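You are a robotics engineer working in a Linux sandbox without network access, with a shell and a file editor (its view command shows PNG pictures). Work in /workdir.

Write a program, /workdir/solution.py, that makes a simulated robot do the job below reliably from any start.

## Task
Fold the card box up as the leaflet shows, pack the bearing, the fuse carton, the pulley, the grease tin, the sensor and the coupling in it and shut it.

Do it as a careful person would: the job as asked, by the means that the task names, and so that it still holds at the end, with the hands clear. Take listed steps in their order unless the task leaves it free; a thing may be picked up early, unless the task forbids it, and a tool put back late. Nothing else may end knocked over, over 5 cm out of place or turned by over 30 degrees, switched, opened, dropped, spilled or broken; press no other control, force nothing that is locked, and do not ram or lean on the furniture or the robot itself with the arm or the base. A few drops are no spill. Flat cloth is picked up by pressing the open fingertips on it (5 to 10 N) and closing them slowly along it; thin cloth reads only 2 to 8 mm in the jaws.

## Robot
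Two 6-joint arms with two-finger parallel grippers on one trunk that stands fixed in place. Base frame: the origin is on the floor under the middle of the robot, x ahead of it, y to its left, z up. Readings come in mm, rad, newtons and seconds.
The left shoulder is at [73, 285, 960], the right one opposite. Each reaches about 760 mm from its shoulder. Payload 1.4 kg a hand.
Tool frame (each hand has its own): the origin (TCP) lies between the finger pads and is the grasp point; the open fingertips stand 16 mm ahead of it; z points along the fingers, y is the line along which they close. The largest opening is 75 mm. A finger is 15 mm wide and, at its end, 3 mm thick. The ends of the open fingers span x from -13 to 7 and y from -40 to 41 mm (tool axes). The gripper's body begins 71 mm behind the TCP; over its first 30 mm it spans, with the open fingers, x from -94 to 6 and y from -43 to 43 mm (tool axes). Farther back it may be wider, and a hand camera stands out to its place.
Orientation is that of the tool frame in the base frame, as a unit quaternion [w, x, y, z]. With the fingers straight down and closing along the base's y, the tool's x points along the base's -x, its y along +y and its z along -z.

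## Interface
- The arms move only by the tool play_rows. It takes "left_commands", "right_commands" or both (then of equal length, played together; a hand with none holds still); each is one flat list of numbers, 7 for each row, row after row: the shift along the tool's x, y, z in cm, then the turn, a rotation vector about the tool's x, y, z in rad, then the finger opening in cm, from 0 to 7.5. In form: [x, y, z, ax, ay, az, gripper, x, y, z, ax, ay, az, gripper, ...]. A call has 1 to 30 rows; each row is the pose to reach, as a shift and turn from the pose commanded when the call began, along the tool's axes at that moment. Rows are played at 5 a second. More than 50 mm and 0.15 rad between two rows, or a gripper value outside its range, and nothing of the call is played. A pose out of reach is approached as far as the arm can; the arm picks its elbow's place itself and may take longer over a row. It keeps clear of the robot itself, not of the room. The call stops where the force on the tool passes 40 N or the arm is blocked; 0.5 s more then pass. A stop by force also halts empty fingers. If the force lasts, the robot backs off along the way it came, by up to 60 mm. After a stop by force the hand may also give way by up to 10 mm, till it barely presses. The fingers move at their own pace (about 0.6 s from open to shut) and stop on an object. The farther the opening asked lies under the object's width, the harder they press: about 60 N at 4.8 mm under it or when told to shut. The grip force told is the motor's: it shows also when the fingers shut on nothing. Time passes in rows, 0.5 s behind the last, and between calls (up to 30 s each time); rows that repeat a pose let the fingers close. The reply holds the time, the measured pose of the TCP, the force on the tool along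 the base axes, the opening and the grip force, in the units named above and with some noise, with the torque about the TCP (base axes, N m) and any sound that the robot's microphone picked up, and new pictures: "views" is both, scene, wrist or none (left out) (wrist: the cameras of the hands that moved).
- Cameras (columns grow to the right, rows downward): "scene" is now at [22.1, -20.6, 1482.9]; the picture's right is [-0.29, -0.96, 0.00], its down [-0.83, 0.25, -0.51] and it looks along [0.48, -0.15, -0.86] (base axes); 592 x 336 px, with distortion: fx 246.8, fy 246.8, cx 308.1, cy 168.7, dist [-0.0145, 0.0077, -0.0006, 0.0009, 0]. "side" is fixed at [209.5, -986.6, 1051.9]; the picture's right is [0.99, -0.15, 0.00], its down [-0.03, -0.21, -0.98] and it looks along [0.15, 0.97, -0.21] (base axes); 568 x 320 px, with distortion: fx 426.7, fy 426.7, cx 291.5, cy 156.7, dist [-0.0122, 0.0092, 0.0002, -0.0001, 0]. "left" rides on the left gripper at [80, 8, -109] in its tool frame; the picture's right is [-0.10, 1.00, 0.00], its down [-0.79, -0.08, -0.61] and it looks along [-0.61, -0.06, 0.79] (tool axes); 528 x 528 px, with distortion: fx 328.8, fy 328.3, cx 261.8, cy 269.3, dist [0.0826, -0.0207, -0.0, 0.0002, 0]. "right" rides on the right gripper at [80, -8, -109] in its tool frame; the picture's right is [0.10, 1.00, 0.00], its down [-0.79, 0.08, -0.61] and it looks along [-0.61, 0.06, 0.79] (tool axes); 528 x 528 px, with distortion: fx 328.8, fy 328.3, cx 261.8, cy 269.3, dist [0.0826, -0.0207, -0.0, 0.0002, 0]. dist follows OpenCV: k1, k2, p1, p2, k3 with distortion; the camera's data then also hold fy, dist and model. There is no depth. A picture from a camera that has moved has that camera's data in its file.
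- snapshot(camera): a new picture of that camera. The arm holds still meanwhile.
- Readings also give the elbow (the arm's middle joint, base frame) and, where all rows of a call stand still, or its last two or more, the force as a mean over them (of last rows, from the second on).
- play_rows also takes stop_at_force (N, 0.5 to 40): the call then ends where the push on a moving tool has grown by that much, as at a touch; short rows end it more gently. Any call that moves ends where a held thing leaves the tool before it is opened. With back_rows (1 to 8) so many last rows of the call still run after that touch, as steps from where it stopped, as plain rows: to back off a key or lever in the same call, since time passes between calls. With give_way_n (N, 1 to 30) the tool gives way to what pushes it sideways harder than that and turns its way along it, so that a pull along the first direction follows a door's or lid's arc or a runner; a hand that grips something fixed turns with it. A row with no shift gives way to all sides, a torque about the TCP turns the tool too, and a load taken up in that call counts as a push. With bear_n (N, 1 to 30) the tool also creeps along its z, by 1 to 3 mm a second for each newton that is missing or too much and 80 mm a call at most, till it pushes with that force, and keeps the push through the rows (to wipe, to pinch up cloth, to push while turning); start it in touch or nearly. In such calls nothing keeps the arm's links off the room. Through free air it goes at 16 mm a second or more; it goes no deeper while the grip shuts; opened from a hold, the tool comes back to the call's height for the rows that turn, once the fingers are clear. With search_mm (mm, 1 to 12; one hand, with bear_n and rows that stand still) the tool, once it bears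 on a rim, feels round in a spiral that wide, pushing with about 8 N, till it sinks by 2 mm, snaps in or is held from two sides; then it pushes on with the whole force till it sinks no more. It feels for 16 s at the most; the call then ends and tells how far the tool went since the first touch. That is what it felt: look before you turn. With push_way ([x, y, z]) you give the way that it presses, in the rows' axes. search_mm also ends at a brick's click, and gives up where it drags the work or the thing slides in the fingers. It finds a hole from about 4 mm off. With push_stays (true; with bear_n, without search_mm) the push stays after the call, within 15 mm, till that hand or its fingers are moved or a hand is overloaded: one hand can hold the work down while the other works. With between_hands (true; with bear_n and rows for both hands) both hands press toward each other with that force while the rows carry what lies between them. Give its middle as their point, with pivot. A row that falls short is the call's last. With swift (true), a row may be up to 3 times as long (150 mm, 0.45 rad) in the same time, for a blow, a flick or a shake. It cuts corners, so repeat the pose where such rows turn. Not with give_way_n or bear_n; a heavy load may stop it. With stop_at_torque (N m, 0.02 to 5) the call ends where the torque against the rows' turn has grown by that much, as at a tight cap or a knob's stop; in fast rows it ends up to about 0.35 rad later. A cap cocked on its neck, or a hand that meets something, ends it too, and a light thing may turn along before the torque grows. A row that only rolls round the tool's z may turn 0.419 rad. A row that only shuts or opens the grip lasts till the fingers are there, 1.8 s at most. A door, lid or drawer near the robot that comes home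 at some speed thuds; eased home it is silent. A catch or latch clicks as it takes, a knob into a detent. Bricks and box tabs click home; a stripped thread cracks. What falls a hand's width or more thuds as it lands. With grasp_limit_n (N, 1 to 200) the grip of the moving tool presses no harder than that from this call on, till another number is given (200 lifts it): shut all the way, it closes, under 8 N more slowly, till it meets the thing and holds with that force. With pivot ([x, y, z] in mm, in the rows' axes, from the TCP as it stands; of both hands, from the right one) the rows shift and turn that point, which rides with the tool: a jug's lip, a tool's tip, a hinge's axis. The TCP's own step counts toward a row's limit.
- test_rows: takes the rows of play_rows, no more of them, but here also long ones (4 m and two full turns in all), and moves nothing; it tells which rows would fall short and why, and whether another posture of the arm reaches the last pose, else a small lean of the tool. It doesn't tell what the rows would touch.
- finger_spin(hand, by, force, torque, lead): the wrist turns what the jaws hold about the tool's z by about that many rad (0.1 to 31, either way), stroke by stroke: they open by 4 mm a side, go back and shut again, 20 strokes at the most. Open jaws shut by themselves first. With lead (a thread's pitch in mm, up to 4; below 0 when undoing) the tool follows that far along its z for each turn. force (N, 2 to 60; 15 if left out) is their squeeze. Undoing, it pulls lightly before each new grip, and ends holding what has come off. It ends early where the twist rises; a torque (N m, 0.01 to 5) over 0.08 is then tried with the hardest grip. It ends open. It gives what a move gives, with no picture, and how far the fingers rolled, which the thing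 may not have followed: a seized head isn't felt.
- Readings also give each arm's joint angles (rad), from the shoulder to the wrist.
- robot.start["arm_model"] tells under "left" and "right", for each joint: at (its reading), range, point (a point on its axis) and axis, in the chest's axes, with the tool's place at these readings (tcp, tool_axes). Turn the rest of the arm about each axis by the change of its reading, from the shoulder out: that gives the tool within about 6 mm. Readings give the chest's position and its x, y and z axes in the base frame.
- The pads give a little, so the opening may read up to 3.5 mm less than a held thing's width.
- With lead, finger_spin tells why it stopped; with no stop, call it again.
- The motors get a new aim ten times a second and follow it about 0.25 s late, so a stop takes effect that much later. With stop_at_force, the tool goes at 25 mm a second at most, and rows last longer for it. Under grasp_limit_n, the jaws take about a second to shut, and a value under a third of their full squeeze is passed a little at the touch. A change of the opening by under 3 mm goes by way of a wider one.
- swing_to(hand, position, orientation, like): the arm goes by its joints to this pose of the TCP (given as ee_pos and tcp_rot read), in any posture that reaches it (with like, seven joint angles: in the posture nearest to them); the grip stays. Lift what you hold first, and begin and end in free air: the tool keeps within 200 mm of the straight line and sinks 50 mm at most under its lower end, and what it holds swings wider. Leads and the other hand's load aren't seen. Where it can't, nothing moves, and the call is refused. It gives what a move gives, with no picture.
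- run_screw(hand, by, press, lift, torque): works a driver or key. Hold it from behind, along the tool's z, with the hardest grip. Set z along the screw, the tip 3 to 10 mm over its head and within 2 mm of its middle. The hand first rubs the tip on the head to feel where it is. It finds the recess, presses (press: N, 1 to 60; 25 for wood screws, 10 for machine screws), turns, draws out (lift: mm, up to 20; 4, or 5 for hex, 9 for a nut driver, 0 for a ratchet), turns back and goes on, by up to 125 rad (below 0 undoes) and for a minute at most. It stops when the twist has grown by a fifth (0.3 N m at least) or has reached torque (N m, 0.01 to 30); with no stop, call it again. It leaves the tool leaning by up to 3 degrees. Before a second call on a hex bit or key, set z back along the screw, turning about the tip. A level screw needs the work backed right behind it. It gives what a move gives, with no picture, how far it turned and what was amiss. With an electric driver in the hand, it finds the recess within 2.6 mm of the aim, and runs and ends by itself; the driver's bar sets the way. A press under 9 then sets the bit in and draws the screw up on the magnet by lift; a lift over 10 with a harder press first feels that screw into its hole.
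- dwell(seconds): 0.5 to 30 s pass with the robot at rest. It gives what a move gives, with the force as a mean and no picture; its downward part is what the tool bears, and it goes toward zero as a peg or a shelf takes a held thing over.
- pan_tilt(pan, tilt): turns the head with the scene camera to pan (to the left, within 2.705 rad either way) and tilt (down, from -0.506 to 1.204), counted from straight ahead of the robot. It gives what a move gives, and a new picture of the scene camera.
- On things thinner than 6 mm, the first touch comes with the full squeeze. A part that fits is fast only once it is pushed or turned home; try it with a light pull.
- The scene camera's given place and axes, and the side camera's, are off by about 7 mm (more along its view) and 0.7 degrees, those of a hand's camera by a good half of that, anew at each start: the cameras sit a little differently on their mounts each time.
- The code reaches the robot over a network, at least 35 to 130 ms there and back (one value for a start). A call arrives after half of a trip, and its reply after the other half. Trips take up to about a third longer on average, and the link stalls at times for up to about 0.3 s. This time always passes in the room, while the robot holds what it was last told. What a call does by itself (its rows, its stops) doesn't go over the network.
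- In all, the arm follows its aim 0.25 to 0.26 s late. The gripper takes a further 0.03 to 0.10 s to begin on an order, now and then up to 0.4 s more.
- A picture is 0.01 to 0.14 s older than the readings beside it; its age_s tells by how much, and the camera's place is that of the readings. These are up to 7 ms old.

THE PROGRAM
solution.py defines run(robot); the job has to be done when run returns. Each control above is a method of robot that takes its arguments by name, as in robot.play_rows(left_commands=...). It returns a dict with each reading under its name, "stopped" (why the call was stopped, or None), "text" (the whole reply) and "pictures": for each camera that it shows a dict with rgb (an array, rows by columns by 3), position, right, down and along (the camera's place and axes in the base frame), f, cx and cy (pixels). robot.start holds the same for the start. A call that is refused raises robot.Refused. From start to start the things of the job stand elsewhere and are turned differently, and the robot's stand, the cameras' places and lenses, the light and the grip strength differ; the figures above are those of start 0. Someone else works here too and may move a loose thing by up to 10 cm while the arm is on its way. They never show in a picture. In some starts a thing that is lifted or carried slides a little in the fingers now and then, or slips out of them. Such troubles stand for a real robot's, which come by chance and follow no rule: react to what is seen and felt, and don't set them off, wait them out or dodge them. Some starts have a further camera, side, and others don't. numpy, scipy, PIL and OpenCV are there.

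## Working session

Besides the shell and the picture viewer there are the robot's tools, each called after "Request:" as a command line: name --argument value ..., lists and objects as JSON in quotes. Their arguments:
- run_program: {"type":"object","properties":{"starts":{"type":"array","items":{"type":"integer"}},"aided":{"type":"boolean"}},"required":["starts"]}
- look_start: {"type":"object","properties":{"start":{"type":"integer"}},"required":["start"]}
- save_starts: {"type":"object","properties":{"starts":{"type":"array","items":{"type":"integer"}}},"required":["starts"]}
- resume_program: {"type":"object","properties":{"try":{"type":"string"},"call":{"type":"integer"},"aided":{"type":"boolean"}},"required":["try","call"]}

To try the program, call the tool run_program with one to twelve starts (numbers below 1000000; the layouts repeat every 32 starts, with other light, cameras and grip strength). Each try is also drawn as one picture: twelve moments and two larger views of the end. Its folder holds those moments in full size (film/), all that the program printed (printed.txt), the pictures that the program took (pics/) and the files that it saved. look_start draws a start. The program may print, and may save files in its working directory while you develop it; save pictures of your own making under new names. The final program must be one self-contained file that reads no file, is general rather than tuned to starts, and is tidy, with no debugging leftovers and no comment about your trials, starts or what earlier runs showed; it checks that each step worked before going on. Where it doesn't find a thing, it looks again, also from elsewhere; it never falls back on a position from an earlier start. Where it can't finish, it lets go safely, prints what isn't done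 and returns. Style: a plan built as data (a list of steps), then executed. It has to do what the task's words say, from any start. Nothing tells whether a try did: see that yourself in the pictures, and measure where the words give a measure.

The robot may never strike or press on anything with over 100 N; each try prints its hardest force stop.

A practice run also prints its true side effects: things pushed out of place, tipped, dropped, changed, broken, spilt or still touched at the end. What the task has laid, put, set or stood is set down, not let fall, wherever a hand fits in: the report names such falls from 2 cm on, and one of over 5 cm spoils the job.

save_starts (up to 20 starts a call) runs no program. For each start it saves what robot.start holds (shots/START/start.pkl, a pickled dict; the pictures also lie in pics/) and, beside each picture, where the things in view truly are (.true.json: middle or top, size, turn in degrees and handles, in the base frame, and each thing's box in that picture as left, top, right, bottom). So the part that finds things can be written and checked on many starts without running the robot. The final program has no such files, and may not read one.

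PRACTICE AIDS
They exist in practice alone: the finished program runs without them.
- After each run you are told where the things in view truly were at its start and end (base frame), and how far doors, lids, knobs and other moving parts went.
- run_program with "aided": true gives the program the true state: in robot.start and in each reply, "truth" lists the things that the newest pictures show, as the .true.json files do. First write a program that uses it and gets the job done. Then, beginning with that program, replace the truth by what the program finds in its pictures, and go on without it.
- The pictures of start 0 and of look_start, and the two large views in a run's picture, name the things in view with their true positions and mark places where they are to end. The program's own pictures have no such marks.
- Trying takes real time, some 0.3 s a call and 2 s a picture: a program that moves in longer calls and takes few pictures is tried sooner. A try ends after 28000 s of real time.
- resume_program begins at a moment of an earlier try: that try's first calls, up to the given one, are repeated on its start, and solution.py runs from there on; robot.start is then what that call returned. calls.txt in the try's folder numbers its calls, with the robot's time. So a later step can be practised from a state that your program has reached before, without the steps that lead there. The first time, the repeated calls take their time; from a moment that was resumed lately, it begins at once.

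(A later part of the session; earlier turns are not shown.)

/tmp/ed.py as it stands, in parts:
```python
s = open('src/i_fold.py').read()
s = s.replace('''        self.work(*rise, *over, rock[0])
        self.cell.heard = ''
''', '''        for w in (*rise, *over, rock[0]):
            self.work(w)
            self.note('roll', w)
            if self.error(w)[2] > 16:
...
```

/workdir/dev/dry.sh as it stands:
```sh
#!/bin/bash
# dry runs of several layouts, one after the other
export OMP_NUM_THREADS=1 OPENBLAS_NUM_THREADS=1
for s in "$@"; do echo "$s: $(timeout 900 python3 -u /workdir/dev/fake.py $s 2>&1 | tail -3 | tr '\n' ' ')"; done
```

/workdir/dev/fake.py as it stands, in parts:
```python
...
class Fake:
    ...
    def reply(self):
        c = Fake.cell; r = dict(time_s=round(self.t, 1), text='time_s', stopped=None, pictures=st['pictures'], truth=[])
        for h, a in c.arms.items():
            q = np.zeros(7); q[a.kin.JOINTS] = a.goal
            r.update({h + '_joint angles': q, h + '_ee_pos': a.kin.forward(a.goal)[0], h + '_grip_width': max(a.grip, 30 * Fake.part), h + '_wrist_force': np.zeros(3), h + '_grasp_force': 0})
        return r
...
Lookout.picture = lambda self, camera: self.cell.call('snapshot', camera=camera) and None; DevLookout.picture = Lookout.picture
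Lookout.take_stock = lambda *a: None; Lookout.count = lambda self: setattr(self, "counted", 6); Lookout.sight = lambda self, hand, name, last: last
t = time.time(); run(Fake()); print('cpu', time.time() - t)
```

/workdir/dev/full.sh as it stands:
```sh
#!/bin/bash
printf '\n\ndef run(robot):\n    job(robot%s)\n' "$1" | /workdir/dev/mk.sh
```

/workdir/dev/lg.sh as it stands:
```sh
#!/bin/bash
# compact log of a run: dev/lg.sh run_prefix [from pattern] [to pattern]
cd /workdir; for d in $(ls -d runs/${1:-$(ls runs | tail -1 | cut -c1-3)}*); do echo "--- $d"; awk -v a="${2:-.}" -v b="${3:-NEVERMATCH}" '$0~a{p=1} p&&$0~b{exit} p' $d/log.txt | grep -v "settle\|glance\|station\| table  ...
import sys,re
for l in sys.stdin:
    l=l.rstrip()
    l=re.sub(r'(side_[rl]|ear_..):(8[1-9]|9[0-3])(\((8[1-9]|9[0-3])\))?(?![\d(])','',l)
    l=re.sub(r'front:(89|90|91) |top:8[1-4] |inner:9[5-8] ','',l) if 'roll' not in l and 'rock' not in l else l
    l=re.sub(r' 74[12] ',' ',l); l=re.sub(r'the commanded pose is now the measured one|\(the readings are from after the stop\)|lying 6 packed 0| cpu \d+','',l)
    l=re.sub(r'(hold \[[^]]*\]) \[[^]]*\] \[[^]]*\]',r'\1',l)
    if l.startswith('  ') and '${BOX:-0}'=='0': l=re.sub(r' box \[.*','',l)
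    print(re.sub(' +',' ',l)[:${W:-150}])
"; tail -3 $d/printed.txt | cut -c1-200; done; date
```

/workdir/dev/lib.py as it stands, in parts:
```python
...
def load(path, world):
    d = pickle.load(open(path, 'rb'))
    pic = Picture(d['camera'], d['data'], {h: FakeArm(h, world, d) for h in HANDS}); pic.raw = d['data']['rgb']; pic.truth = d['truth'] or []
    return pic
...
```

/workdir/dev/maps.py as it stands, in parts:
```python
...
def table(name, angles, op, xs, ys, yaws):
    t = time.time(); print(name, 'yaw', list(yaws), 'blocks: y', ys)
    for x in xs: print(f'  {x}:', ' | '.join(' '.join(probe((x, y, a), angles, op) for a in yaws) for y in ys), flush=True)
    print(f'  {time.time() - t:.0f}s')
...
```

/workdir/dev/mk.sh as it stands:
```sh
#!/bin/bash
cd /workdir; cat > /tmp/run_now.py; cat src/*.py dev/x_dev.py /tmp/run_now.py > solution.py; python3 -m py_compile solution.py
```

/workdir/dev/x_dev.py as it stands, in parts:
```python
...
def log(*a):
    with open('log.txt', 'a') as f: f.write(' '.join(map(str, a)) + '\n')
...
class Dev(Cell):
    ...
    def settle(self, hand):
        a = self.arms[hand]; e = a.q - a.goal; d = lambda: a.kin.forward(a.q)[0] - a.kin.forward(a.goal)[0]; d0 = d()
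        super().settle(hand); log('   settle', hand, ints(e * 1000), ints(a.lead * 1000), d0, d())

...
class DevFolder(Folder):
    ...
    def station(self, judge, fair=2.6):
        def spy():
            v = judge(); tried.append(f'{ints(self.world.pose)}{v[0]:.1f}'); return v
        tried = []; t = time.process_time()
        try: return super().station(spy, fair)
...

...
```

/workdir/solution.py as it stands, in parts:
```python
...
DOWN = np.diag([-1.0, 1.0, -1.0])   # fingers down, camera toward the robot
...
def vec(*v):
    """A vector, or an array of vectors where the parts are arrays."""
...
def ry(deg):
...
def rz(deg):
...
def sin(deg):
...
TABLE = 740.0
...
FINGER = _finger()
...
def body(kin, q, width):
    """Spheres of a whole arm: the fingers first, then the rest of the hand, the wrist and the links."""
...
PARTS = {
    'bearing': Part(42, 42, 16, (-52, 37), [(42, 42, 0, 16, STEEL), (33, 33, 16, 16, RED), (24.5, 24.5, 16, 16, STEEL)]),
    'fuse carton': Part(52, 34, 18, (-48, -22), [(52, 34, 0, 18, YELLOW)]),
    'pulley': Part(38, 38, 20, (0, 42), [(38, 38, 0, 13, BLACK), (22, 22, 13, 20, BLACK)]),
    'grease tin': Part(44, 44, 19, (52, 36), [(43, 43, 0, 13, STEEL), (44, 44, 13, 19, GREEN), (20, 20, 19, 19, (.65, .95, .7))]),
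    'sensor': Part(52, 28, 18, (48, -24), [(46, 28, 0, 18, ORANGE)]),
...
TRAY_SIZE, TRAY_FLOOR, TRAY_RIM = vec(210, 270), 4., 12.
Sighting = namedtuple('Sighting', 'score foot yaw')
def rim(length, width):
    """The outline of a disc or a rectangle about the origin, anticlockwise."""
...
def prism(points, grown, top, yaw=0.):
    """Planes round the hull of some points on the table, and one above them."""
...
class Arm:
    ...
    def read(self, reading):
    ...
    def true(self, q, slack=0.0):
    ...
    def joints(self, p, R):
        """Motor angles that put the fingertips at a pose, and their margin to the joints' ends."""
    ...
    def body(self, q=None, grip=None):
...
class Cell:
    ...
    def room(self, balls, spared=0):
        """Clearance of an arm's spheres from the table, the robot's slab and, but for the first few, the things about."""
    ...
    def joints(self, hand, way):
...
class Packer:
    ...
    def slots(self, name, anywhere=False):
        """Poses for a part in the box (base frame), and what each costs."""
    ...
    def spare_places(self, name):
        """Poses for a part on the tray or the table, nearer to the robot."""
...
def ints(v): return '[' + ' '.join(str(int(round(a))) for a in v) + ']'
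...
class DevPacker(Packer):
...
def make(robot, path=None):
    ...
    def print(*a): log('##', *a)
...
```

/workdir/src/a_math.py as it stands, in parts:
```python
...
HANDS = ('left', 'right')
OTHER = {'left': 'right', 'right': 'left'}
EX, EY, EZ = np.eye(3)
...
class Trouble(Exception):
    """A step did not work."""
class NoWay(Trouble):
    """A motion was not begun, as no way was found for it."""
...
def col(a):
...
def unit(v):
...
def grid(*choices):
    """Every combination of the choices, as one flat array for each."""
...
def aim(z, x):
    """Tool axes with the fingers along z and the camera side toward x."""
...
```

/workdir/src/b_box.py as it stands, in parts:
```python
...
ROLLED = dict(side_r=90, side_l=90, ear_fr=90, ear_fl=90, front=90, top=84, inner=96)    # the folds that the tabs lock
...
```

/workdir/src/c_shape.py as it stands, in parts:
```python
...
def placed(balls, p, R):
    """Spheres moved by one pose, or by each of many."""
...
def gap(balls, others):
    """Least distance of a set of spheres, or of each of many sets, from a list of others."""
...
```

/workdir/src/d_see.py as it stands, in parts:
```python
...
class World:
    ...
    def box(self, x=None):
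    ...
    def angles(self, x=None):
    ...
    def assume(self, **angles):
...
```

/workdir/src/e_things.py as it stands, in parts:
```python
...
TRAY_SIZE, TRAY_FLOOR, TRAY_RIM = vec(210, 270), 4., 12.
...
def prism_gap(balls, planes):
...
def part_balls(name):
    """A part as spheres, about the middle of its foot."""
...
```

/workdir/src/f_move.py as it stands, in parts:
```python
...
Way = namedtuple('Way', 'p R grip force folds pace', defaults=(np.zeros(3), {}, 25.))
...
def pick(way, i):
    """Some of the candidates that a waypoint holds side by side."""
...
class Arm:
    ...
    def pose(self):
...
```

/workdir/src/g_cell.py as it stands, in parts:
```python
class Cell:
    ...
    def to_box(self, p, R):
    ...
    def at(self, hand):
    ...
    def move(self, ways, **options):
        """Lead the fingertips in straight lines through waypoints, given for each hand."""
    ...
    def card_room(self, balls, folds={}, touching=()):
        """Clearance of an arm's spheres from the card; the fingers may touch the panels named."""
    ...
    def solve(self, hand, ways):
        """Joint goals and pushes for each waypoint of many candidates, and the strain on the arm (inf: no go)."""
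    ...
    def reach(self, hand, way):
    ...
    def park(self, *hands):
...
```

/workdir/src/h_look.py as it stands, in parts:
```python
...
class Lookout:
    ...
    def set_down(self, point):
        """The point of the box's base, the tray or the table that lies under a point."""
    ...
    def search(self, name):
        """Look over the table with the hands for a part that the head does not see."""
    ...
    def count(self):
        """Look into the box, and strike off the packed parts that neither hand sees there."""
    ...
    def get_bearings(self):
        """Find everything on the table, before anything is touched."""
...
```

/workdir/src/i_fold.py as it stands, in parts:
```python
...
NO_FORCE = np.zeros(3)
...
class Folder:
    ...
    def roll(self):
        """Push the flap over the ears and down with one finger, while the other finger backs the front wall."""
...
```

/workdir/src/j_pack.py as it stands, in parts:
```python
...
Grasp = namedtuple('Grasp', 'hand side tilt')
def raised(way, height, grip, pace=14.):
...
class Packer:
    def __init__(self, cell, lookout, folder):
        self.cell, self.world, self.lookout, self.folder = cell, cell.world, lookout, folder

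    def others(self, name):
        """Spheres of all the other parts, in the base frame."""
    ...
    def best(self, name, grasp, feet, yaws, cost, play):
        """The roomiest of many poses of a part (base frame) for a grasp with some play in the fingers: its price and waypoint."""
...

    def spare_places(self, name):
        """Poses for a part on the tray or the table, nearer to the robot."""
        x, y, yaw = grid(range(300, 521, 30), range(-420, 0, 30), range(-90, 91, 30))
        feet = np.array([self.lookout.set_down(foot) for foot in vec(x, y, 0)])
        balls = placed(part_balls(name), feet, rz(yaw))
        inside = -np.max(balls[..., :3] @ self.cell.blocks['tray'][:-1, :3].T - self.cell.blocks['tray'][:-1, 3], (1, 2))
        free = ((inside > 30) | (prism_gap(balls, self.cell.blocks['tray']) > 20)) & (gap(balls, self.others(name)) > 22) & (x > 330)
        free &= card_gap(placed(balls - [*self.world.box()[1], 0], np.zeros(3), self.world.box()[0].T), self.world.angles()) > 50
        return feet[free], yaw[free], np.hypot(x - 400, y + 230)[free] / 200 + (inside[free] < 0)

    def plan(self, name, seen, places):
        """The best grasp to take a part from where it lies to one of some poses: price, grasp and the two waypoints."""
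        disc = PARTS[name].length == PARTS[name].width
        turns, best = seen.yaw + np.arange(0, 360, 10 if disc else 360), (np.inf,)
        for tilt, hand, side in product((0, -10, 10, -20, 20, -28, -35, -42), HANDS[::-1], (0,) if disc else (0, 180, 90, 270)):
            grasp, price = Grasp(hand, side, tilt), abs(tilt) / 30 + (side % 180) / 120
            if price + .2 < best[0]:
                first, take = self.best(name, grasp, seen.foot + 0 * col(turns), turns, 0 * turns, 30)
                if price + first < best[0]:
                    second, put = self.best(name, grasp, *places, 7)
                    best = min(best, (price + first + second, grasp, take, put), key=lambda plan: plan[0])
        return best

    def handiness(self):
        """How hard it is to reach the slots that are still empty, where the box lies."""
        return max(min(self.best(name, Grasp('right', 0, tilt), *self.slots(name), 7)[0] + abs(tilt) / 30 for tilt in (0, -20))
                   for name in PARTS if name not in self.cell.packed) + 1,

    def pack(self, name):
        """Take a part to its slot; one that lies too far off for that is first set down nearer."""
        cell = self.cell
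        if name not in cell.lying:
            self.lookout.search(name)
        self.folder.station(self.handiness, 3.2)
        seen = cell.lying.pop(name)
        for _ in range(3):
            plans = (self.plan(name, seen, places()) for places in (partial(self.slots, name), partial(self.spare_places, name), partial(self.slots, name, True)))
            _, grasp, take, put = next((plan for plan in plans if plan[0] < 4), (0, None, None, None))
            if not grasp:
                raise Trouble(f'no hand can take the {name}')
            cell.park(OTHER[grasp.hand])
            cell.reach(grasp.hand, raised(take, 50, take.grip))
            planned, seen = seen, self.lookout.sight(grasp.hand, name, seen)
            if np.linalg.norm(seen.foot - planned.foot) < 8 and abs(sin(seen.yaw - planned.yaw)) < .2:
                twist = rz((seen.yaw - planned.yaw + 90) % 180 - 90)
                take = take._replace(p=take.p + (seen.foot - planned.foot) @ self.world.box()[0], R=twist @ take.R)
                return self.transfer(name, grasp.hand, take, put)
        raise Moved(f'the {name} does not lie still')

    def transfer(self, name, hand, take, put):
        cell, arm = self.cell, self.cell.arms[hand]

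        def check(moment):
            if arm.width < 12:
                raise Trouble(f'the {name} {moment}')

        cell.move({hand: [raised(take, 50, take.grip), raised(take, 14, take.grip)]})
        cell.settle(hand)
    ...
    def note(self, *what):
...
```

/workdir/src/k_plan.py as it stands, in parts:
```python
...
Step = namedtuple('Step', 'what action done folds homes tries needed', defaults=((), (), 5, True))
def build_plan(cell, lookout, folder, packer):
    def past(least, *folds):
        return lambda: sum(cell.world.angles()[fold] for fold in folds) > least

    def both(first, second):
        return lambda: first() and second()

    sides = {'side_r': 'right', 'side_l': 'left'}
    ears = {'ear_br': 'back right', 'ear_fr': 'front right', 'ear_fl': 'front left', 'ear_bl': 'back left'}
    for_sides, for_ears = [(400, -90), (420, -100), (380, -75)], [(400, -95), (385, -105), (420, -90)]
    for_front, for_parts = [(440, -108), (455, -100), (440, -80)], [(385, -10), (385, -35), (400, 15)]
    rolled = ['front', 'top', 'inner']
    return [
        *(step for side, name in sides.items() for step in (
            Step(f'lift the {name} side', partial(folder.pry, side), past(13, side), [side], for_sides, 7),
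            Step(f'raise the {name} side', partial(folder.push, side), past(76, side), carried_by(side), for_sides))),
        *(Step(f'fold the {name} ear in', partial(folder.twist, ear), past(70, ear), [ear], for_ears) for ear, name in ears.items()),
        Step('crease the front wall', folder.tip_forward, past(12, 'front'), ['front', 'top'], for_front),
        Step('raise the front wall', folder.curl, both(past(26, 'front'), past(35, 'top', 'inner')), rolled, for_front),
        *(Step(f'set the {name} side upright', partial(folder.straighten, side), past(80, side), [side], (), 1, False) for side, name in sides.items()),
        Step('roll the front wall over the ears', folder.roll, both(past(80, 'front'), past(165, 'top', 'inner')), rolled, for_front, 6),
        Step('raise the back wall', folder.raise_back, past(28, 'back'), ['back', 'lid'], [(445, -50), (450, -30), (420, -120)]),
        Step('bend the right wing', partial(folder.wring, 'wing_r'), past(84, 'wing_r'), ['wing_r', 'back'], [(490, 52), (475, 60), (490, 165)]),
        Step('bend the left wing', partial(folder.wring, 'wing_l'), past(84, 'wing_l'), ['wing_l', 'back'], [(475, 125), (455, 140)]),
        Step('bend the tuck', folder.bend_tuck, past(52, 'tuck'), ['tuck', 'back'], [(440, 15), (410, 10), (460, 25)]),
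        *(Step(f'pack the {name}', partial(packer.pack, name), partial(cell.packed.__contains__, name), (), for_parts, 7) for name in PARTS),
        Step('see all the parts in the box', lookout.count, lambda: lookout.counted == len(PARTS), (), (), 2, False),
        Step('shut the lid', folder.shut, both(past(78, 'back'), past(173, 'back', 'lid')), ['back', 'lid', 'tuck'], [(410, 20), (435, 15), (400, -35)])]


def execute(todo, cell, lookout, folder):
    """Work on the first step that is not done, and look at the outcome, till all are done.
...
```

```bash
cd /workdir; BOX=1 W=190 dev/lg.sh
```

```text
--- runs/074_start30
== crease the front wall
> 453 left p [-95 -42 84] z [17 0 -99] x [0 -100 0]
 458 pinched at [-92 -45 18] err [2 -3 -1] felt [0 0 1] w 2.2 side_l:80 box [432 91 -105 0]
 459 tipping at [-87 -55 27] err [4 -6 -2] felt [-1 1 -6] w 2.2 front:16 box [426 91 762 -104 16]
 461 tipped at [-86 -70 35] err [5 -6 -3] felt [-1 3 -7] w 2.2 front:41 box [410 95 792 -104 41]
SURVEY 470 t 1165 [428 91 -105] [-0.5 2. -0.4] front:18(20) 
== raise the front wall
> 470 left p [-15 -158 64] z [62 11 -78] x [-79 9 -61] hold [54 22 4] -20
## raise the front wall: the box is not where it was
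SURVEY 483 t 1197 [425 154 -107] [-0.4 2.9 -0.3] front:16(18) lid:-4 wing_r:5 wing_l:4 tuck:10 
== raise the front wall
> 483 left p [-15 -158 62] z [62 11 -78] x [-79 9 -61] hold [54 22 4] -20
## raise the front wall: the box is not where it was
SURVEY 496 t 1232 [419 217 -111] [-0.3 3. 0.1] front:17(18) lid:-4 wing_r:7 wing_l:6 tuck:8 
== raise the front wall
> 496 left p [-95 0 86] z [12 0 -99] x [0 -100 0]
 500 pinched at [-93 0 31] err [2 0 0] felt [0 0 1] w 2.2 front:18 box [419 212 -110 0]
 501 slid at [22 57 34] err [6 1 1] felt [-1 0 -1] w 2.2 front:15 box [433 88 -111 0]
## raise the front wall: the box had to be slid to a better place
SURVEY 510 t 1280 [433 90 -111] [-0.2 2.1 0.2] front:15(15) wing_r:6 tuck:4 
== raise the front wall
> 510 left p [-15 -159 58] z [62 11 -78] x [-79 9 -61] hold [54 22 4] -20
## raise the front wall: the box is not where it was
SURVEY 522 t 1313 [430 151 -115] [0.3 1.9 0.1] ear_fr:80(81) front:16(17) inner:-3(0) 
== raise the front wall
> 522 left p [-15 -159 59] z [50 12 -86] x [-87 7 -50] hold [54 0 5] -20
 535 around at [-14 -80 55] err [1 6 0] felt [0 2 -3] w 14.6 hold [8 -5 -6] side_r:80 top:2 front:78 box [431 150 -115 0]
 536 grasp at [-13 -80 55] err [2 4 5] felt [0 2 -2] w 2.4 hold [8 -5 -6] side_r:80 front:84 box [431 150 -115 0]
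 537 curl at [-13 -75 56] err [2 4 0] felt [-1 1 2] w 2.2 hold [8 -5 -6] inner:2 top:9 side_r:80 box [431 150 -115 0]
 538 curl at [-13 -81 55] err [2 11 2] felt [0 -3 -1] w 2.4 hold [9 -5 -6] inner:4 top:20 side_r:80 front:84 box [431 150 -115 0]
 539 curl at [-14 -108 42] err [1 1 1] felt [0 -4 -4] w 2.4 hold [9 -4 -6] inner:4 top:63 side_r:80 front:48 box [431 150 -115 0]
 540 curl at [-14 -119 25] err [1 0 0] felt [-1 -2 -4] w 2.2 hold [9 -4 -6] inner:5 top:94 side_r:80 front:24 box [431 150 -115 0]
 541 curl at [-14 -117 23] err [1 5 13] felt [1 -3 -12] w 2.2 hold [9 -5 -6] inner:5 top:98 side_r:80 front:23 box [431 150 -115 0]
 543 curl at [-13 -112 38] err [2 1 1] felt [-1 0 1] w 2.4 hold [9 -5 -6] inner:2 top:73 side_r:80 front:40 box [431 150 -115 0]
 544 curl at [-14 -89 99] err [1 3 0] felt [0 0 0] w 25.9 hold [9 -4 -6] side_r:80 top:57 front:41 box [431 150 -115 0]
SURVEY 554 t 1402 [433 152 -115] [ 1.6 2.1 -0.1] side_r:79(80) ear_fr:79(81) front:40(41) top:42(57) inner:20(1) 
== set the right side upright
> 554 left p [97 0 86] z [-19 0 -98] x [0 -100 0]
 558 pinched at [98 -2 29] err [1 -2 -2] felt [0 0 0] w 2.2 side_r:79 front:41 top:57 box [431 150 -115 0]
 559 slid at [90 -2 30] err [0 -2 -3] felt [0 0 1] w 2.2 front:41 top:57 box [432 152 -115 0]
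SURVEY 568 t 1436 [434 154 -115] [2.1 1.5 0.1] ear_fr:79(81) ear_fl:79(84) front:41(41) top:43(57) inner:23(1) 
== roll the front wall over the ears
> 568 left p [-12 -141 104] z [0 41 -91] x [100 0 0] hold [36 22 5] -17
## roll the front wall over the ears: the box is not where it was
SURVEY 581 t 1467 [402 192 -126] [1.6 1.8 0.3] side_r:78(79) ear_fr:79(81) front:40(41) top:42(57) inner:20(1) 
== roll the front wall over the ears
> 581 left p [-95 0 86] z [13 0 -99] x [0 -100 0]
 585 pinched at [-93 0 28] err [3 0 -3] felt [0 0 1] w 2.2 front:41 top:57 box [399 189 -126 0]
 586 slid at [-3 35 33] err [2 1 0] felt [0 0 0] w 2.2 front:41 top:57 box [445 83 744 -81 1]
## roll the front wall over the ears: the box had to be slid to a better place
SURVEY 595 t 1514 [447 85 -81] [ 1.9 1.7 -0.5] side_r:78(79) ear_fr:76(81) ear_fl:80(84) front:40(41) top:28(57) inner:37(1) 
== roll the front wall over the ears
> 595 left p [-12 -143 104] z [62 32 -72] x [-79 25 -56] hold [36 0 5] -18
 605 roll at [-12 -145 48] err [0 -3 -5] felt [-4 -3 8] w 54.0 hold [-3 -3 -5] top:57 side_r:79 front:41 box [445 83 -80 0]
 606 roll at [-14 -136 53] err [-2 -2 -6] felt [-4 -3 8] w 54.0 hold [-3 -3 -5] top:57 side_r:79 front:47 box [445 83 -80 0]
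 607 roll at [-12 -104 59] err [0 -1 -5] felt [-4 -2 7] w 54.0 hold [-3 -4 -5] top:63 front:73 side_r:78 box [445 83 -80 0]
 608 roll at [-11 -83 55] err [1 -1 -4] felt [-3 0 4] w 53.8 hold [-3 -4 -5] top:64 front:90 side_r:80 ear_fl:99 ear_fr:104 box [446 82 -81 0]
 609 roll at [-9 -75 53] err [3 -5 1] felt [0 3 -5] w 53.5 hold [3 -1 -5] top:66 front:91 ear_fl:100 ear_fr:106 box [451 77 -85 0]
 610 roll at [-18 -56 37] err [-6 3 -9] felt [-5 -5 5] w 44.6 hold [5 0 -5] top:96 inner:9 front:88 ear_fr:94 box [452 76 -85 0]
 611 roll at [-20 -55 27] err [-8 4 -11] felt [-4 -3 2] w 39.6 hold [5 0 -5] top:98 inner:30 front:88 box [452 76 -85 0]
 612 roll at [-19 -56 20] err [-7 5 -10] felt [-1 -1 -2] w 36.2 hold [5 -1 -5] inner:42 front:88 top:97 box [452 75 -85 0]
 613 roll at [-19 -57 16] err [-7 7 -7] felt [1 1 -3] w 31.2 hold [5 -1 -5] inner:53 front:89 top:97 box [452 75 -85 0]
 614 roll at [-18 -59 13] err [-6 7 -6] felt [-1 0 6] w 26.9 hold [5 0 -5] inner:72 front:91 top:88 box [452 75 -85 0]
 615 rock -8 at [-16 -65 13] err [-4 1 -5] felt [0 1 0] w 11.0 hold [6 2 -5] front:90 inner:111 top:69 box [455 74 -85 0]
 616 rock -14 at [-17 -66 12] err [-5 0 -6] felt [-2 1 6] w 13.2 hold [7 2 -5] front:91 inner:105 top:75 box [455 74 -85 0]
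 !! 617 ['heard: click, click']
 617 rock -20 at [-15 -66 13] err [-3 0 -6] felt [-2 3 8] w 16.3 hold [8 4 -5] front:91 inner:100 top:81 box [456 73 -84 0]
SURVEY 628 t 1596 [458 74 -84] [ 3.3 1.5 -0.1] 
DONE 628 1596.5
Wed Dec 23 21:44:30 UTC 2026
```

```bash
cd /workdir; ls -lt --time-style=+%H:%M:%S runs/074_start30/p*.pkl | awk '{print $6,$7}' | sed -n '1p;$p'; dev/full.sh; (dev/dry.sh 9 > /tmp/d9.txt &) ; dev/dry.sh 4; sleep 20; cat /tmp/d9.txt
```

```text
21:43:25 runs/074_start30/p627_right.pkl
21:31:59 runs/074_start30/p457_left.pkl
4: FAILED could not pack the bearing 459 1050.9 cpu 167.173903465271 
9: DONE 523 1201.0 cpu 102.58552861213684 
```

```bash
cd /workdir; tail -12 /tmp/dry4/log.txt | cut -c1-200; cat > /tmp/t_far.py <<'EOF'
import os,sys,pickle,time,glob,json
os.environ['DRY']='1'; os.chdir('/tmp')
exec(open('/workdir/solution.py').read())
class R: start=dict(time_s=0)
c,l,f,p,plan=make(R,'/workdir/runs/073_start2/state_675.pkl')
c.world.pose=(385,120,-10)
G = {n: vec(a, b, 0) for n, (a, b) in zip(PARTS, [(-45, -80), (45, -80), (-45, 0), (45, 0), (-45, 80), (45, 80)])}
for S in map(int,sys.argv[1:]):
    T = {t['name']: t for f_ in glob.glob(f'/workdir/shots/{S}/pics/*.true.json') for t in json.load(open(f_))['things']}
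    L = {n: Sighting(1, vec(*T[n]['centre'][:2], 744), T[n]['yaw']) for n in PARTS if n in T}
    if len(L)<2: print(S,'unknown'); continue
    P = np.array([s.foot for s in L.values()]); Q = np.array([G[n] for n in L])
    yaw = min(np.arange(0, 360, 1.), key=lambda a: np.var(P - Q @ rz(a).T, 0).sum()); mid = (P - Q @ rz(yaw).T).mean(0)
    c.lying = {n: L.get(n, Sighting(1, mid + rz(yaw) @ G[n], yaw)) for n in PARTS}; c.packed={}
    l.tray = Sighting(1, vec(*mid[:2], TABLE), yaw); c.blocks['tray'] = prism(l.tray.foot + rim(*TRAY_SIZE) @ rz(yaw).T, 2, 752, yaw)
    out=[]
    for name in PARTS:
        seen=c.lying.pop(name); d=np.hypot(*(seen.foot[:2]-(60,-300)))
        if d>540:
            a=p.plan(name,seen,p.slots(name)); b=p.plan(name,seen,p.spare_places(name)) if a[0]>4 else None
            out.append(f'{name[:4]} {d:.0f} {a[0]:.1f}{a[1][1:] if len(a)>1 else ""}'+(f' spare {b[0]:.1f}{b[1][1:] if len(b)>1 else ""}' if b else ''))
    print(S,*out,sep=' | ')
EOF
python3 /tmp/t_far.py $(seq 0 31)
```

```text
  station [412 134 12]inf [397 134 12]inf [382 149 -11]inf [397 179 12]inf [382 194 -11]inf [382 179 -33]inf [397 134 5]inf [427 149 12]inf [397 224 12]inf [412 149 -11]inf [367 119 12]inf [382 239 -1
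## pack the bearing: there is no place for the box where the arms can do it
SURVEY 457 t 1051 cpu 152 [412 134 12] None ear_br:87 ear_bl:87 back:40 wing_r:95 wing_l:95 tuck:70 lying 6 packed 0
== pack the bearing
  station [412 134 12]inf [397 134 12]inf [382 149 -11]inf [397 179 12]inf [382 194 -11]inf [382 179 -33]inf [397 134 5]inf [427 149 12]inf [397 224 12]inf [412 149 -11]inf [367 119 12]inf [382 239 -1
## pack the bearing: there is no place for the box where the arms can do it
SURVEY 458 t 1051 cpu 159 [412 134 12] None ear_br:87 ear_bl:87 back:40 wing_r:95 wing_l:95 tuck:70 lying 6 packed 0
== pack the bearing
  station [412 134 12]inf [397 134 12]inf [382 149 -11]inf [397 179 12]inf [382 194 -11]inf [382 179 -33]inf [397 134 5]inf [427 149 12]inf [397 224 12]inf [412 149 -11]inf [367 119 12]inf [382 239 -1
## pack the bearing: there is no place for the box where the arms can do it
SURVEY 459 t 1051 cpu 166 [412 134 12] None ear_br:87 ear_bl:87 back:40 wing_r:95 wing_l:95 tuck:70 lying 6 packed 0
FAILED could not pack the bearing
0
1
2
3 | bear 572 1.7(0, -28) | pull 542 1.2(0, -28)
4 | sens 598 3.2(90, -35) | coup 566 1.2(0, -28)
5 | bear 636 2.4(0, -42) | fuse 567 1.6(180, -28) | pull 591 1.4(0, -35) | sens 550 1.2(180, -28)
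6
7
8 | sens 552 1.3(180, -28)
9
10
11
12 | sens 604 3.2(90, -35) | coup 569 1.2(0, -28)
13
14 | bear 604 2.0(0, -35) | fuse 657 inf spare inf | grea 597 1.8(0, -35) | coup 542 1.0(0, -20)
15
16
17 | bear 672 inf spare inf | fuse 676 inf spare inf | pull 593 1.4(0, -35) | grea 597 1.7(0, -28)
18
19
20 | bear 682 inf spare inf | fuse 696 inf spare inf | pull 603 1.5(0, -35) | grea 617 2.0(0, -35) | coup 540 1.0(0, -20)
21
22 | bear 544 1.6(0, -28)
23
24
25
26 | sens 548 1.3(180, -28)
27
28
29
30
31
```

```bash
cd /workdir; cat > /tmp/t_far2.py <<'EOF'
import os,sys,pickle,time,glob,json
os.environ['DRY']='1'; os.chdir('/tmp')
exec(open('/workdir/solution.py').read())
class R_: start=dict(time_s=0)
c,l,f,p,plan=make(R_,'/workdir/runs/073_start2/state_675.pkl')
for S in (4,5,12,14,17,20,3):
    T = {t['name']: t for f_ in glob.glob(f'/workdir/shots/{S}/pics/*.true.json') for t in json.load(open(f_))['things']}
    print(S,[(n[:4],ints(T[n]['centre'][:2]),round(T[n]['yaw']),round(np.hypot(T[n]['centre'][0]-60,T[n]['centre'][1]+300)),round(np.hypot(T[n]['centre'][0]-60,T[n]['centre'][1]-300))) for n in [*PARTS,'spares tray','card box'] if n in T])
arm=c.arms['right']; c.blocks={}; c.lying={}
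print(arm.kin.links, arm.kin.foot)
for side in (0,180):
  for tilt in (-20,-35,-42,-46,-50,-55,-60,20,35,42):
    d=np.arange(450,760,2.); R=rz(side+0*d)@DOWN@ry(tilt); tip=vec(60+d,-300,744+5+5*abs(sin(tilt)))+R[...,2]*[7,7,0]
    q,m=arm.joints(tip,R); ok=m>.06
    if ok.any():
        b=arm.body(q[ok][-1],70); print(side,tilt,d[ok][-1],'room',round(float(c.room(b))), 'fingers low', round(float((b[:2*len(FINGER),2]-b[:2*len(FINGER),3]).min()-740)))
EOF
python3 /tmp/t_far2.py; grep -c . dev/leaflets.json; python3 -c "
import json;print(json.load(open('/workdir/dev/leaflets.json')).get('4'))"
```

```text
4 [('bear', '[444 -45]', -86, 461, 516), ('fuse', '[442 -135]', -95, 416, 579), ('pull', '[524 -46]', -91, 529, 579), ('grea', '[522 -136]', -79, 490, 635), ('sens', '[604 -51]', -88, 598, 647), ('coup', '[602 -137]', -91, 566, 696), ('card', '[292 209]', -93, 559, 249)]
5 [('bear', '[693 -235]', 154, 636, 829), ('fuse', '[616 -189]', 145, 567, 740), ('pull', '[651 -304]', 149, 591, 845), ('grea', '[574 -257]', 161, 516, 758), ('sens', '[606 -370]', 152, 550, 864), ('coup', '[533 -325]', 149, 474, 784), ('card', '[449 126]', -83, 577, 426)]
12 [('bear', '[488 -103]', -98, 471, 588), ('fuse', '[468 -191]', -107, 422, 638), ('pull', '[566 -120]', -103, 537, 658), ('grea', '[546 -208]', -91, 495, 703), ('sens', '[643 -142]', -100, 604, 732), ('coup', '[624 -226]', -103, 569, 771), ('card', '[390 109]', -87, 526, 381)]
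14 [('bear', '[664 -321]', 60, 604, 866), ('fuse', '[715 -247]', 51, 657, 853), ('pull', '[598 -275]', 55, 539, 787), ('grea', '[649 -201]', 67, 597, 773), ('sens', '[534 -226]', 58, 480, 708), ('coup', '[583 -156]', 55, 542, 694), ('card', '[403 52]', -73, 491, 423)]
17 [('bear', '[683 -47]', 119, 672, 713), ('fuse', '[647 36]', 110, 676, 644), ('pull', '[610 -79]', 114, 593, 668), ('grea', '[574 3]', 126, 597, 594), ('sens', '[535 -108]', 117, 512, 626), ('coup', '[501 -29]', 114, 518, 550), ('card', '[461 240]', -78, 673, 405)]
20 [('bear', '[737 -214]', 98, 682, 850), ('fuse', '[733 -124]', 89, 696, 795), ('pull', '[657 -218]', 93, 603, 790), ('grea', '[653 -128]', 105, 617, 731), ('sens', '[576 -217]', 96, 523, 730), ('coup', '[573 -131]', 93, 540, 670), ('card', '[413 164]', -97, 583, 378)]
3 [('bear', '[588 -80]', -178, 572, 651), ('fuse', '[498 -75]', 173, 492, 577), ('pull', '[584 -160]', 177, 542, 697), ('grea', '[494 -154]', -171, 458, 628), ('sens', '[575 -240]', 180, 518, 746), ('coup', '[489 -234]', 177, 434, 685), ('spar', '[539 -157]', 177, 500, 662), ('card', '[377 257]', -95, 641, 320)]
[array([20.,  0.,  0.]), array([ -0.,   0., 264.]), array([245.,   0.,  60.]), array([  0.,  -0., -74.]), array([ 44.1,   0. , 166.2])] [  60.  -299.8  959.9]
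0 -20 570.0 room 82 fingers low 9
0 -35 634.0 room 48 fingers low 9
0 -42 662.0 room 31 fingers low 9
0 -46 678.0 room 20 fingers low 9
0 -50 692.0 room 10 fingers low 9
0 -55 708.0 room -3 fingers low 9
0 -60 722.0 room -16 fingers low 9
1
None
```

```bash
cd /workdir; cat > dev/ed.py <<'EOF'
def edit(p, *pairs):
    p='/workdir/'+p; s=open(p).read()
    for a,b in pairs:
        assert s.count(a)==1, (p, a, s.count(a))
        s=s.replace(a,b)
    open(p,'w').write(s)
def between(p,a,b,new):
    p='/workdir/'+p; s=open(p).read(); i=s.index(a); j=s.index(b,i); open(p,'w').write(s[:i]+new+s[j:])
EOF
PYTHONPATH=dev python3 - <<'EOF'
from ed import *
P='src/j_pack.py'
between(P,"    def spare_places(self, name):","    def plan(",'''    def distance(self, hand, feet):
        return np.linalg.norm((feet - self.world.kin[hand].foot)[..., :2], axis=-1)

    def spare_places(self, name, hand):
        """Poses for a part on the tray or the table, within easy reach of a hand."""
        x, y, yaw = grid(range(320, 521, 25), range(-420, 150, 25), range(-90, 91, 180 if is_disc(name) else 30))
        if is_disc(name):
            x, y, yaw = grid(np.unique(x), np.unique(y), range(0, 360, 30))
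        feet, tray = np.array([self.lookout.set_down(foot) for foot in vec(x, y, 0)]), self.cell.blocks['tray']
        balls = placed(part_balls(name), feet, rz(yaw))
        inside = -np.max(balls[..., :3] @ tray[:-1, :3].T - tray[:-1, 3], (1, 2))
        free = ((inside > 30) | (prism_gap(balls, tray) > 20)) & (gap(balls, self.others(name)) > 22) & (self.card_gap(balls) > 45)
        return feet[free], yaw[free], np.maximum(self.distance(hand, feet[free]) - 440, 0) / 80 + (inside[free] < 0) / 2

    def card_gap(self, balls):
        Rb, tb = self.world.box()
        return card_gap(placed(balls, -tb @ Rb, Rb.T), self.world.angles())

''')
edit(P,('''        x, y, yaw = grid(range(320, 521, 25), range(-420, 150, 25), range(-90, 91, 180 if is_disc(name) else 30))
        if is_disc(name):
            x, y, yaw = grid(np.unique(x), np.unique(y), range(0, 360, 30))
''','''        x, y, yaw = grid(range(320, 521, 25), range(-420, 150, 25), range(0, 360, 30))
'''),
("        self.cell, self.world, self.lookout, self.folder = cell, cell.world, lookout, folder\n","        self.cell, self.world, self.lookout, self.folder = cell, cell.world, lookout, folder\n        self.drawn = np.zeros(3)    # how far the tray has been drawn from its place\n"))
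between(P,"    def handiness(self):","            cell.park(OTHER[grasp.hand])",'''    def effort(self, hand):
        """How hard it is for a hand to fill the empty slots, where the box lies."""
        far = sum(self.distance(hand, seen.foot) > 600 for seen in self.cell.lying.values())
        return 1 + .5 * far + max(min(self.best(name, Grasp(hand, 0, tilt), *self.slots(name), 7)[0] + abs(tilt) / 30 for tilt in (0, -20))
                                  for name in PARTS if name not in self.cell.packed)

    def pack(self, name):
        """Take a part to its slot; one that lies too far off for that is first set down nearer."""
        cell = self.cell
        if name not in cell.lying:
            self.lookout.search(name)
        _, hand = self.folder.station(lambda: min((self.effort(hand), hand) for hand in HANDS), 3.2)
        seen = cell.lying.pop(name)
        others = [partial(self.spare_places, name, hand), partial(self.slots, name, True)][::1 if self.distance(hand, seen.foot) > 500 else -1]
        for _ in range(3):
            plans = (self.plan(name, seen, places()) for places in (partial(self.slots, name), *others))
            _, grasp, take, put = next((plan for plan in plans if plan[0] < 4), (0, None, None, None))
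            if not grasp:
                cell.lying[name] = seen
                return self.draw_tray()
''')
edit(P,('''    def transfer(self''','''    def draw_tray(self):
        """Slide the tray so that its farthest parts come within reach."""
        cell, tray = self.cell, self.lookout.tray
        shifts = vec(*grid(range(-130, 1, 10), range(-90, 91, 15)), 0)
        feet = np.array([seen.foot for seen in cell.lying.values()]) + shifts[:, None]
        cost = np.linalg.norm(shifts, axis=1) + 3 * np.maximum(np.min([self.distance(hand, feet) for hand in HANDS], 0).max(1) - 570, 0)
        corners = tray.foot + rim(*TRAY_SIZE) @ rz(tray.yaw).T + TRAY_RIM / 2 * EZ
        outline = np.vstack(np.linspace(corners, np.roll(corners, 1, 0), 14))
        for share in (.3, .6, 1):
            cost[self.card_gap(placed(np.c_[outline, 0 * outline[:, 0]], share * shifts, np.eye(3))) < 15] = np.inf
        if np.linalg.norm(shifts[cost.argmin()]) < 15 or np.isinf(cost.min()):
            raise Trouble('no hand can take it')
        cell.blocks.setdefault("tray's place", cell.blocks['tray'])
        self.slide_tray(shifts[cost.argmin()])

    def put_tray_back(self):
        self.slide_tray(-self.drawn)

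    def slide_tray(self, shift):
        """Pinch the middle of one of the tray's rims and slide the tray over the table."""
        cell, tray, (Rb, _) = self.cell, self.lookout.tray, self.world.box()
        edge, flip, tilt = grid(range(4), (1, -1), (0, -15, 15, -28, 28))
        out = rz(tray.yaw + 90 * edge) @ EX
        p = tray.foot + out * col(TRAY_SIZE[edge.astype(int) % 2] / 2 - 2) + col(TRAY_FLOOR + 5 * abs(sin(tilt))) * EZ
        pinch = Way(*cell.to_box(p, aim(-EZ, col(flip) * np.cross(EZ, out)) @ ry(tilt)), 0., -2 * EZ, pace=8)
        slid = pinch._replace(p=pinch.p + shift @ Rb)
        options = []
        for hand in HANDS:
            q, _, strain = cell.solve(hand, [raised(way, height, 36.) for way in (pinch, slid) for height in (0, 50)])
            balls = cell.arms[hand].body(q, 36.)
            free = np.minimum(cell.room(balls, 2 * len(FINGER)), cell.card_room(balls)).min(0) > 6
            price = np.where(free, strain + abs(tilt) / 30 - 2 * abs(out @ unit(shift)), np.inf)
            options.append((price.min(), hand, price.argmin()))
        price, hand, i = min(options)
        if np.isinf(price):
            raise NoWay('no hand can slide the tray')
        pinch, slid, arm = pick(pinch, i), pick(slid, i), cell.arms[hand]
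        cell.park(OTHER[hand])
        cell.reach(hand, raised(pinch, 50, 36.))
        cell.settle(hand)
        cell.move({hand: [raised(pinch, 10, 36.)._replace(force=NO_FORCE), raised(pinch, 0, 36., 3), *[pinch] * 3]})
        before, held = arm.pose[0], arm.width > 1
        self.note('rim', hand, pinch)
        if held:
            pull = slid._replace(force=slid.force + 3 * unit(shift) @ Rb)
            cell.move({hand: [pinch._replace(force=pull.force), pull]})
            cell.move({hand: [pull._replace(p=pull.p + (shift - arm.pose[0] + before) @ Rb * [1, 1, 0])]})
            self.note('tray', hand, slid)
        moved, here = (arm.pose[0] - before) * [held, held, 0], Way(*cell.at(hand), 0.)
        self.drawn = self.drawn + moved
        self.lookout.tray = tray._replace(foot=tray.foot + moved)
        cell.lying.update({name: seen._replace(foot=seen.foot + moved) for name, seen in cell.lying.items()})
        cell.move({hand: [here, *[raised(here, 2, 30.)] * 2, raised(here, 55, 30.)]})

    def transfer(self'''))
edit('src/k_plan.py',("        Step('shut the lid'","        Step('put the tray back', packer.put_tray_back, lambda: np.linalg.norm(packer.drawn) < 20),\n        Step('shut the lid'"))
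edit('dev/fake.py',("max(a.grip, 30 * Fake.part)","max(a.grip, 30 * Fake.part, 2)"),
("Lookout.take_stock = lambda *a: None;","Lookout.take_stock = lambda self, s: self.cell.blocks.update(tray=prism(self.tray.foot + rim(*TRAY_SIZE) @ rz(self.tray.yaw).T, 2, 752, self.tray.yaw));"),
("t = time.time(); run(Fake())","""if len(sys.argv) > 2:
    def run(robot):
        c, l, f, p, plan = make(robot); l.get_bearings(); c.world.assume(**ROLLED, ear_br=80, ear_bl=80, back=27, lid=9, wing_r=95, wing_l=95, tuck=68); c.world.locked = list(ROLLED)
        c.world.pose = 420, int(sys.argv[2]), 12
        global print
        say = print
        def print(*a): log('##', *a)
        try: execute(plan[[s.what for s in plan].index('pack the bearing'):], c, l, f); say('DONE', c.time)
        except Trouble as e: say('FAILED', e)
        print = say
t = time.time(); run(Fake())"""))
EOF
dev/full.sh; export OMP_NUM_THREADS=1 OPENBLAS_NUM_THREADS=1; (for a in "4 150" "17 220" "12 100"; do python3 dev/fake.py $a 2>&1 | tail -3; done > /tmp/o1.txt) & for a in "20 100" "14 80" "5 80"; do python3 dev/fake.py $a 2>&1 | tail -3; done; wait; cat /tmp/o1.txt; for s in 4 17 20 14; do echo "-- $s"; grep -v "settle\|glance" /tmp/dry$s/log.txt | sed 's/None.*lying/lying/; s/ err .* z / z /; s/ w [0-9.]*//; s/cpu.[0-9]*//' | grep -v "^SURVEY\|station\|pinched\|slid at" | cut -c1-90 | tr '\n' ';' | cut -c1-1700; echo; done
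```

```text
DONE 273.1
cpu 24.841070652008057
DONE 298.7
cpu 21.421037673950195
DONE 265.3
cpu 19.052544593811035
DONE 221.2
cpu 20.614609479904175
DONE 251.9
cpu 13.100229501724243
DONE 220.1
cpu 25.922523736953735
-- 4
== pack the bearing;  6 took left at [-17 -196 9] z [0 0 -100];  11 put left at [-52 37 4] z [0 0 -100];== pack the fuse carton;  18 took right at [-37 -281 11] z [10 33 -94];  23 put right at [-46 -22 6] z [34 0 -94];== pack the pulley;  30 took left at [63 -216 11] z [28 -37 -88];  35 put left at [3 43 6] z [41 23 -88];== pack the grease tin;  42 took right at [45 -302 12] z [62 -24 -74];  47 put right at [53 36 7] z [17 65 -74];== pack the sensor;  54 took right at [142 -235 12] z [56 -10 -82];  59 put right at [44 -20 7] z [10 56 -82];== pack the coupling;  66 took right at [122 -318 11] z [47 6 -88];  71 put right at [3 -19 6] z [45 12 -88];== see all the parts in the box;== shut the lid;> 75 left p [20 220 164] z [0 0 -100] x [-100 0 0] hold [-74 -76 55] [72 0 -69] [-26 93 -2;  82 over at [20 -44 105] err [0 1 0] felt [0 -1 -1] hold [1 0 0] ;  83 guide at [20 -51 90] err [0 1 0] felt [0 -1 -2] hold [1 0 0] ;  84 guide at [20 -41 92] err [0 0 0] felt [0 1 -2] hold [1 0 0] ;  85 guide at [20 -36 93] err [0 0 0] felt [0 3 -2] hold [0 1 0] ;  86 guide at [18 -43 79] err [-2 -2 0] felt [0 3 -2] hold [0 1 0] ;  87 guide at [18 -46 68] err [-2 -2 0] felt [0 3 -2] hold [0 1 0] ;  89 down at [20 -61 67] err [0 0 0] felt [0 0 -2] ;  90 down at [20 -73 58] err [0 0 0] felt [0 0 -4] ;  91 down at [19 -74 48] err [-1 -1 0] felt [0 0 -5] ;  92 pressed at [19 -74 48] err [-1 -1 0] felt [0 0 -5] ;  93 leave at [20 -73 50] err [0 0 0] felt [0 0 0] ;  94 leave at [20 -73 65] err [0 0 0] felt [0 0 0] ;  95 leave at [20 -73 110] err [0 0 0] felt [0 0 0] ;

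-- 17
== pack the bearing;  4 rim right at [-16 -312 4] z [0 0 -100];  6 tray right at [-120 -321 5] z [0 0 -100];== pack the bearing;  13 took left at [100 -328 12] z [40 -53 -74];  18 put left at [-43 32 7] z [67 0 -74];== pack the fuse carton;  25 took left at [80 -239 11] z [7 -46 -88];  30 put left at [-45 -22 6] z [47 0 -88];== pack the pulley;  37 took left at [21 -344 12] z [30 -49 -82];  42 put left at [3 44 7] z [50 29 -82];== pack the grease tin;  49 took left at [3 -255 11] z [19 -28 -94];  54 put left at [50 31 6] z [34 0 -94];== pack the sensor;  61 took left at [-59 -357 11] z [12 -45 -88];  66 put left at [51 -24 6] z [47 0 -88];== pack the coupling;  73 took left at [-77 -269 9] z [0 0 -100];  78 put left at [0 -20 4] z [0 0 -100];== see all the parts in the box;== put the tray back;  84 rim right at [-120 -321 4] z [0 0 -100];  86 tray right at [-17 -311 4] z [0 0 -100];== shut the lid;> 89 left p [0 220 164] z [0 0 -100] x [-100 0 0] hold [-75 -74 54] [68 25 -69] [-42 90 -9;  96 over at [0 -44 105] err [0 1 0] felt [0 -1 -1] hold [1 0 0] ;  97 guide at [0 -51 90] err [0 1 0] felt [0 -1 -2] hold [1 0 0] ;  98 guide at [0 -41 92] err [0 0 0] felt [0 1 -2] hold [0 0 0] ;  99 guide at [0 -36 93] err [0 0 0] felt [0 3 -2] hold [-1 2 0] ;  100 guide at [-1 -43 79] err [-1 -2 0] felt [0 3 -2] hold [-1 2 0] ;  101 guide at [-1 -46 68] err [-1 -2 0] felt [0 3 -2] hold [-1 2 0] ;  103 down at [0 -61 67] err [0 0 0] felt [0 0 -2] ;  104 down at [0 -73 58] err [0 0 0] felt [0 0 -4] ;  105 down at [0 -73 48] err [0 0 0] felt [0 0 -5] ;  106 pressed at [0 -73 48] err [0 0 0] felt [0 0 -5] ;  107 leave at [0 -73 50] err [0 0 0] felt [0 0 0] ;  108 leave at [0 -73 65] err [0

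-- 20
== pack the bearing;  4 rim right at [42 -291 4] z [0 0 -100];  6 tray right at [-85 -310 5] z [0 0 -100];== pack the bearing;> 9 left p [0 -73 86] z [0 0 -100] x [-100 0 0];## pack the bearing: the box had to be slid to a better place;== pack the bearing;  20 took right at [376 -162 11] z [-7 34 -94];  25 put right at [-54 38 6] z [-30 17 -94];== pack the fuse carton;  32 took right at [328 -89 12] z [49 30 -82];  37 put right at [-45 -18 7] z [-10 56 -82];== pack the pulley;  44 took right at [314 -210 11] z [28 20 -94];  49 put right at [1 44 6] z [17 30 -94];== pack the grease tin;  56 took right at [261 -138 10] z [15 -9 -98];  61 put right at [57 36 5] z [17 4 -98];== pack the sensor;  68 took right at [244 -254 9] z [0 0 -100];  73 put right at [48 -24 4] z [0 0 -100];== pack the coupling;  80 took right at [194 -184 9] z [0 0 -100];  85 put right at [4 -15 4] z [0 0 -100];== see all the parts in the box;== put the tray back;  91 rim right at [176 -250 4] z [0 0 -100];  93 tray right at [253 -147 4] z [0 0 -100];== shut the lid;> 96 left p [-20 220 164] z [21 0 -98] x [-98 0 -21] hold [74 -72 56] [-68 25 -69] [-55 46;  103 over at [-20 -44 105] err [0 1 0] felt [0 -1 -1] hold [0 0 0] ;  104 guide at [-20 -51 91] err [0 0 0] felt [0 -1 -2] hold [0 0 0] ;  105 guide at [-20 -41 93] err [0 -1 0] felt [0 1 -2] hold [0 0 0] ;  106 guide at [-20 -36 94] err [0 -1 0] felt [0 3 -2] hold [0 0 0] ;  107 guide at [-20 -43 79] err [0 -3 0] felt [0 3 -2] hold [0 0 0] ;  108 guide at [-20 -46 68] err [0 -3 0] felt [0 3 -2] hold [0 0 0] ;  110 down at [-20 -60 68] err [0 1 0] felt [0 0 -2] ;  111 down at [-20 -72 58] err [0 0 0] felt [0 0 -4] ;  112 down at [-20 -73 48] err [0 0 

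-- 14
== pack the bearing;> 2 left p [0 -73 86] z [0 0 -100] x [-100 0 0];## pack the bearing: the box had to be slid to a better place;== pack the bearing;  13 took right at [341 -314 12] z [56 10 -82];  18 put right at [-56 39 7] z [-50 29 -82];== pack the fuse carton;  23 rim right at [161 -185 4] z [0 0 -100];  25 tray right at [73 -201 5] z [0 0 -100];== pack the fuse carton;  32 took right at [287 -246 11] z [22 41 -88];  37 put right at [-45 -22 6] z [47 0 -88];== pack the pulley;  44 took right at [175 -298 9] z [0 0 -100];  49 put right at [0 42 4] z [0 0 -100];== pack the grease tin;  56 took right at [212 -216 9] z [0 0 -100];  61 put right at [48 31 4] z [0 0 -100];== pack the sensor;  68 took right at [104 -259 11] z [13 32 -94];  73 put right at [50 -24 6] z [34 0 -94];== pack the coupling;  80 took right at [140 -183 10] z [16 7 -98];  85 put right at [1 -20 5] z [17 -4 -98];== see all the parts in the box;== put the tray back;  91 rim right at [73 -201 4] z [0 0 -100];  93 tray right at [160 -183 4] z [0 0 -100];== shut the lid;> 96 right p [0 -73 86] z [0 0 -100] x [-100 0 0];## shut the lid: the box had to be slid to a better place;== shut the lid;> 109 left p [-20 220 164] z [21 0 -98] x [-98 0 -21] hold [74 -72 56] [-68 25 -69] [-55 4;  116 over at [-20 -44 105] err [0 1 0] felt [0 -1 -1] hold [0 0 0] ;  117 guide at [-20 -51 91] err [0 0 0] felt [0 -1 -2] hold [0 0 0] ;  118 guide at [-20 -41 93] err [0 -1 0] felt [0 1 -2] hold [0 0 0] ;  119 guide at [-20 -36 94] err [0 -1 0] felt [0 3 -2] hold [0 0 0] ;  120 guide at [-20 -43 79] err [0 -3 0] felt [0 3 -2] hold [0 0 0] ;  121 guide at [-20 -46 68] err [0 -3 0] felt [0 3 -2] hold [0 0 0] ;  123 down at [-2
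```

```bash
cd /workdir; free -m; export OMP_NUM_THREADS=1; python3 - <<'EOF'
import subprocess,resource
subprocess.run('python3 dev/fake.py 14 80',shell=True); print(resource.getrusage(resource.RUSAGE_CHILDREN).ru_maxrss/1000,'MB')
EOF
ps aux --sort=-rss | head -5 | cut -c1-200
```

```text
               total        used        free      shared  buff/cache   available
Mem:            3984         369        3527          13         318        3615
Swap:              0           0           0
DONE 298.7
cpu 21.235651969909668
173.88 MB
USER       PID %CPU %MEM    VSZ   RSS TTY      STAT START   TIME COMMAND
root         1  0.2  0.3  67340 14436 ?        S<Ll 07:26   2:24 /process_api --firecracker-init --addr 0.0.0.0:2024 --max-ws-buffer-size 32768 --block-local-connections --log-vsock-port 5002 --contro
agent      444  0.0  0.1   6160  5164 ?        Ss   07:26   0:01 bash /dev/fd/3
agent    12292  0.0  0.1   7112  4228 ?        R    21:58   0:00 ps aux --sort=-rss
```

```bash
cd /workdir; dev/full.sh; cp -r src old/src_075; tail -3 solution.py
```

```text
def run(robot):
    job(robot)
```

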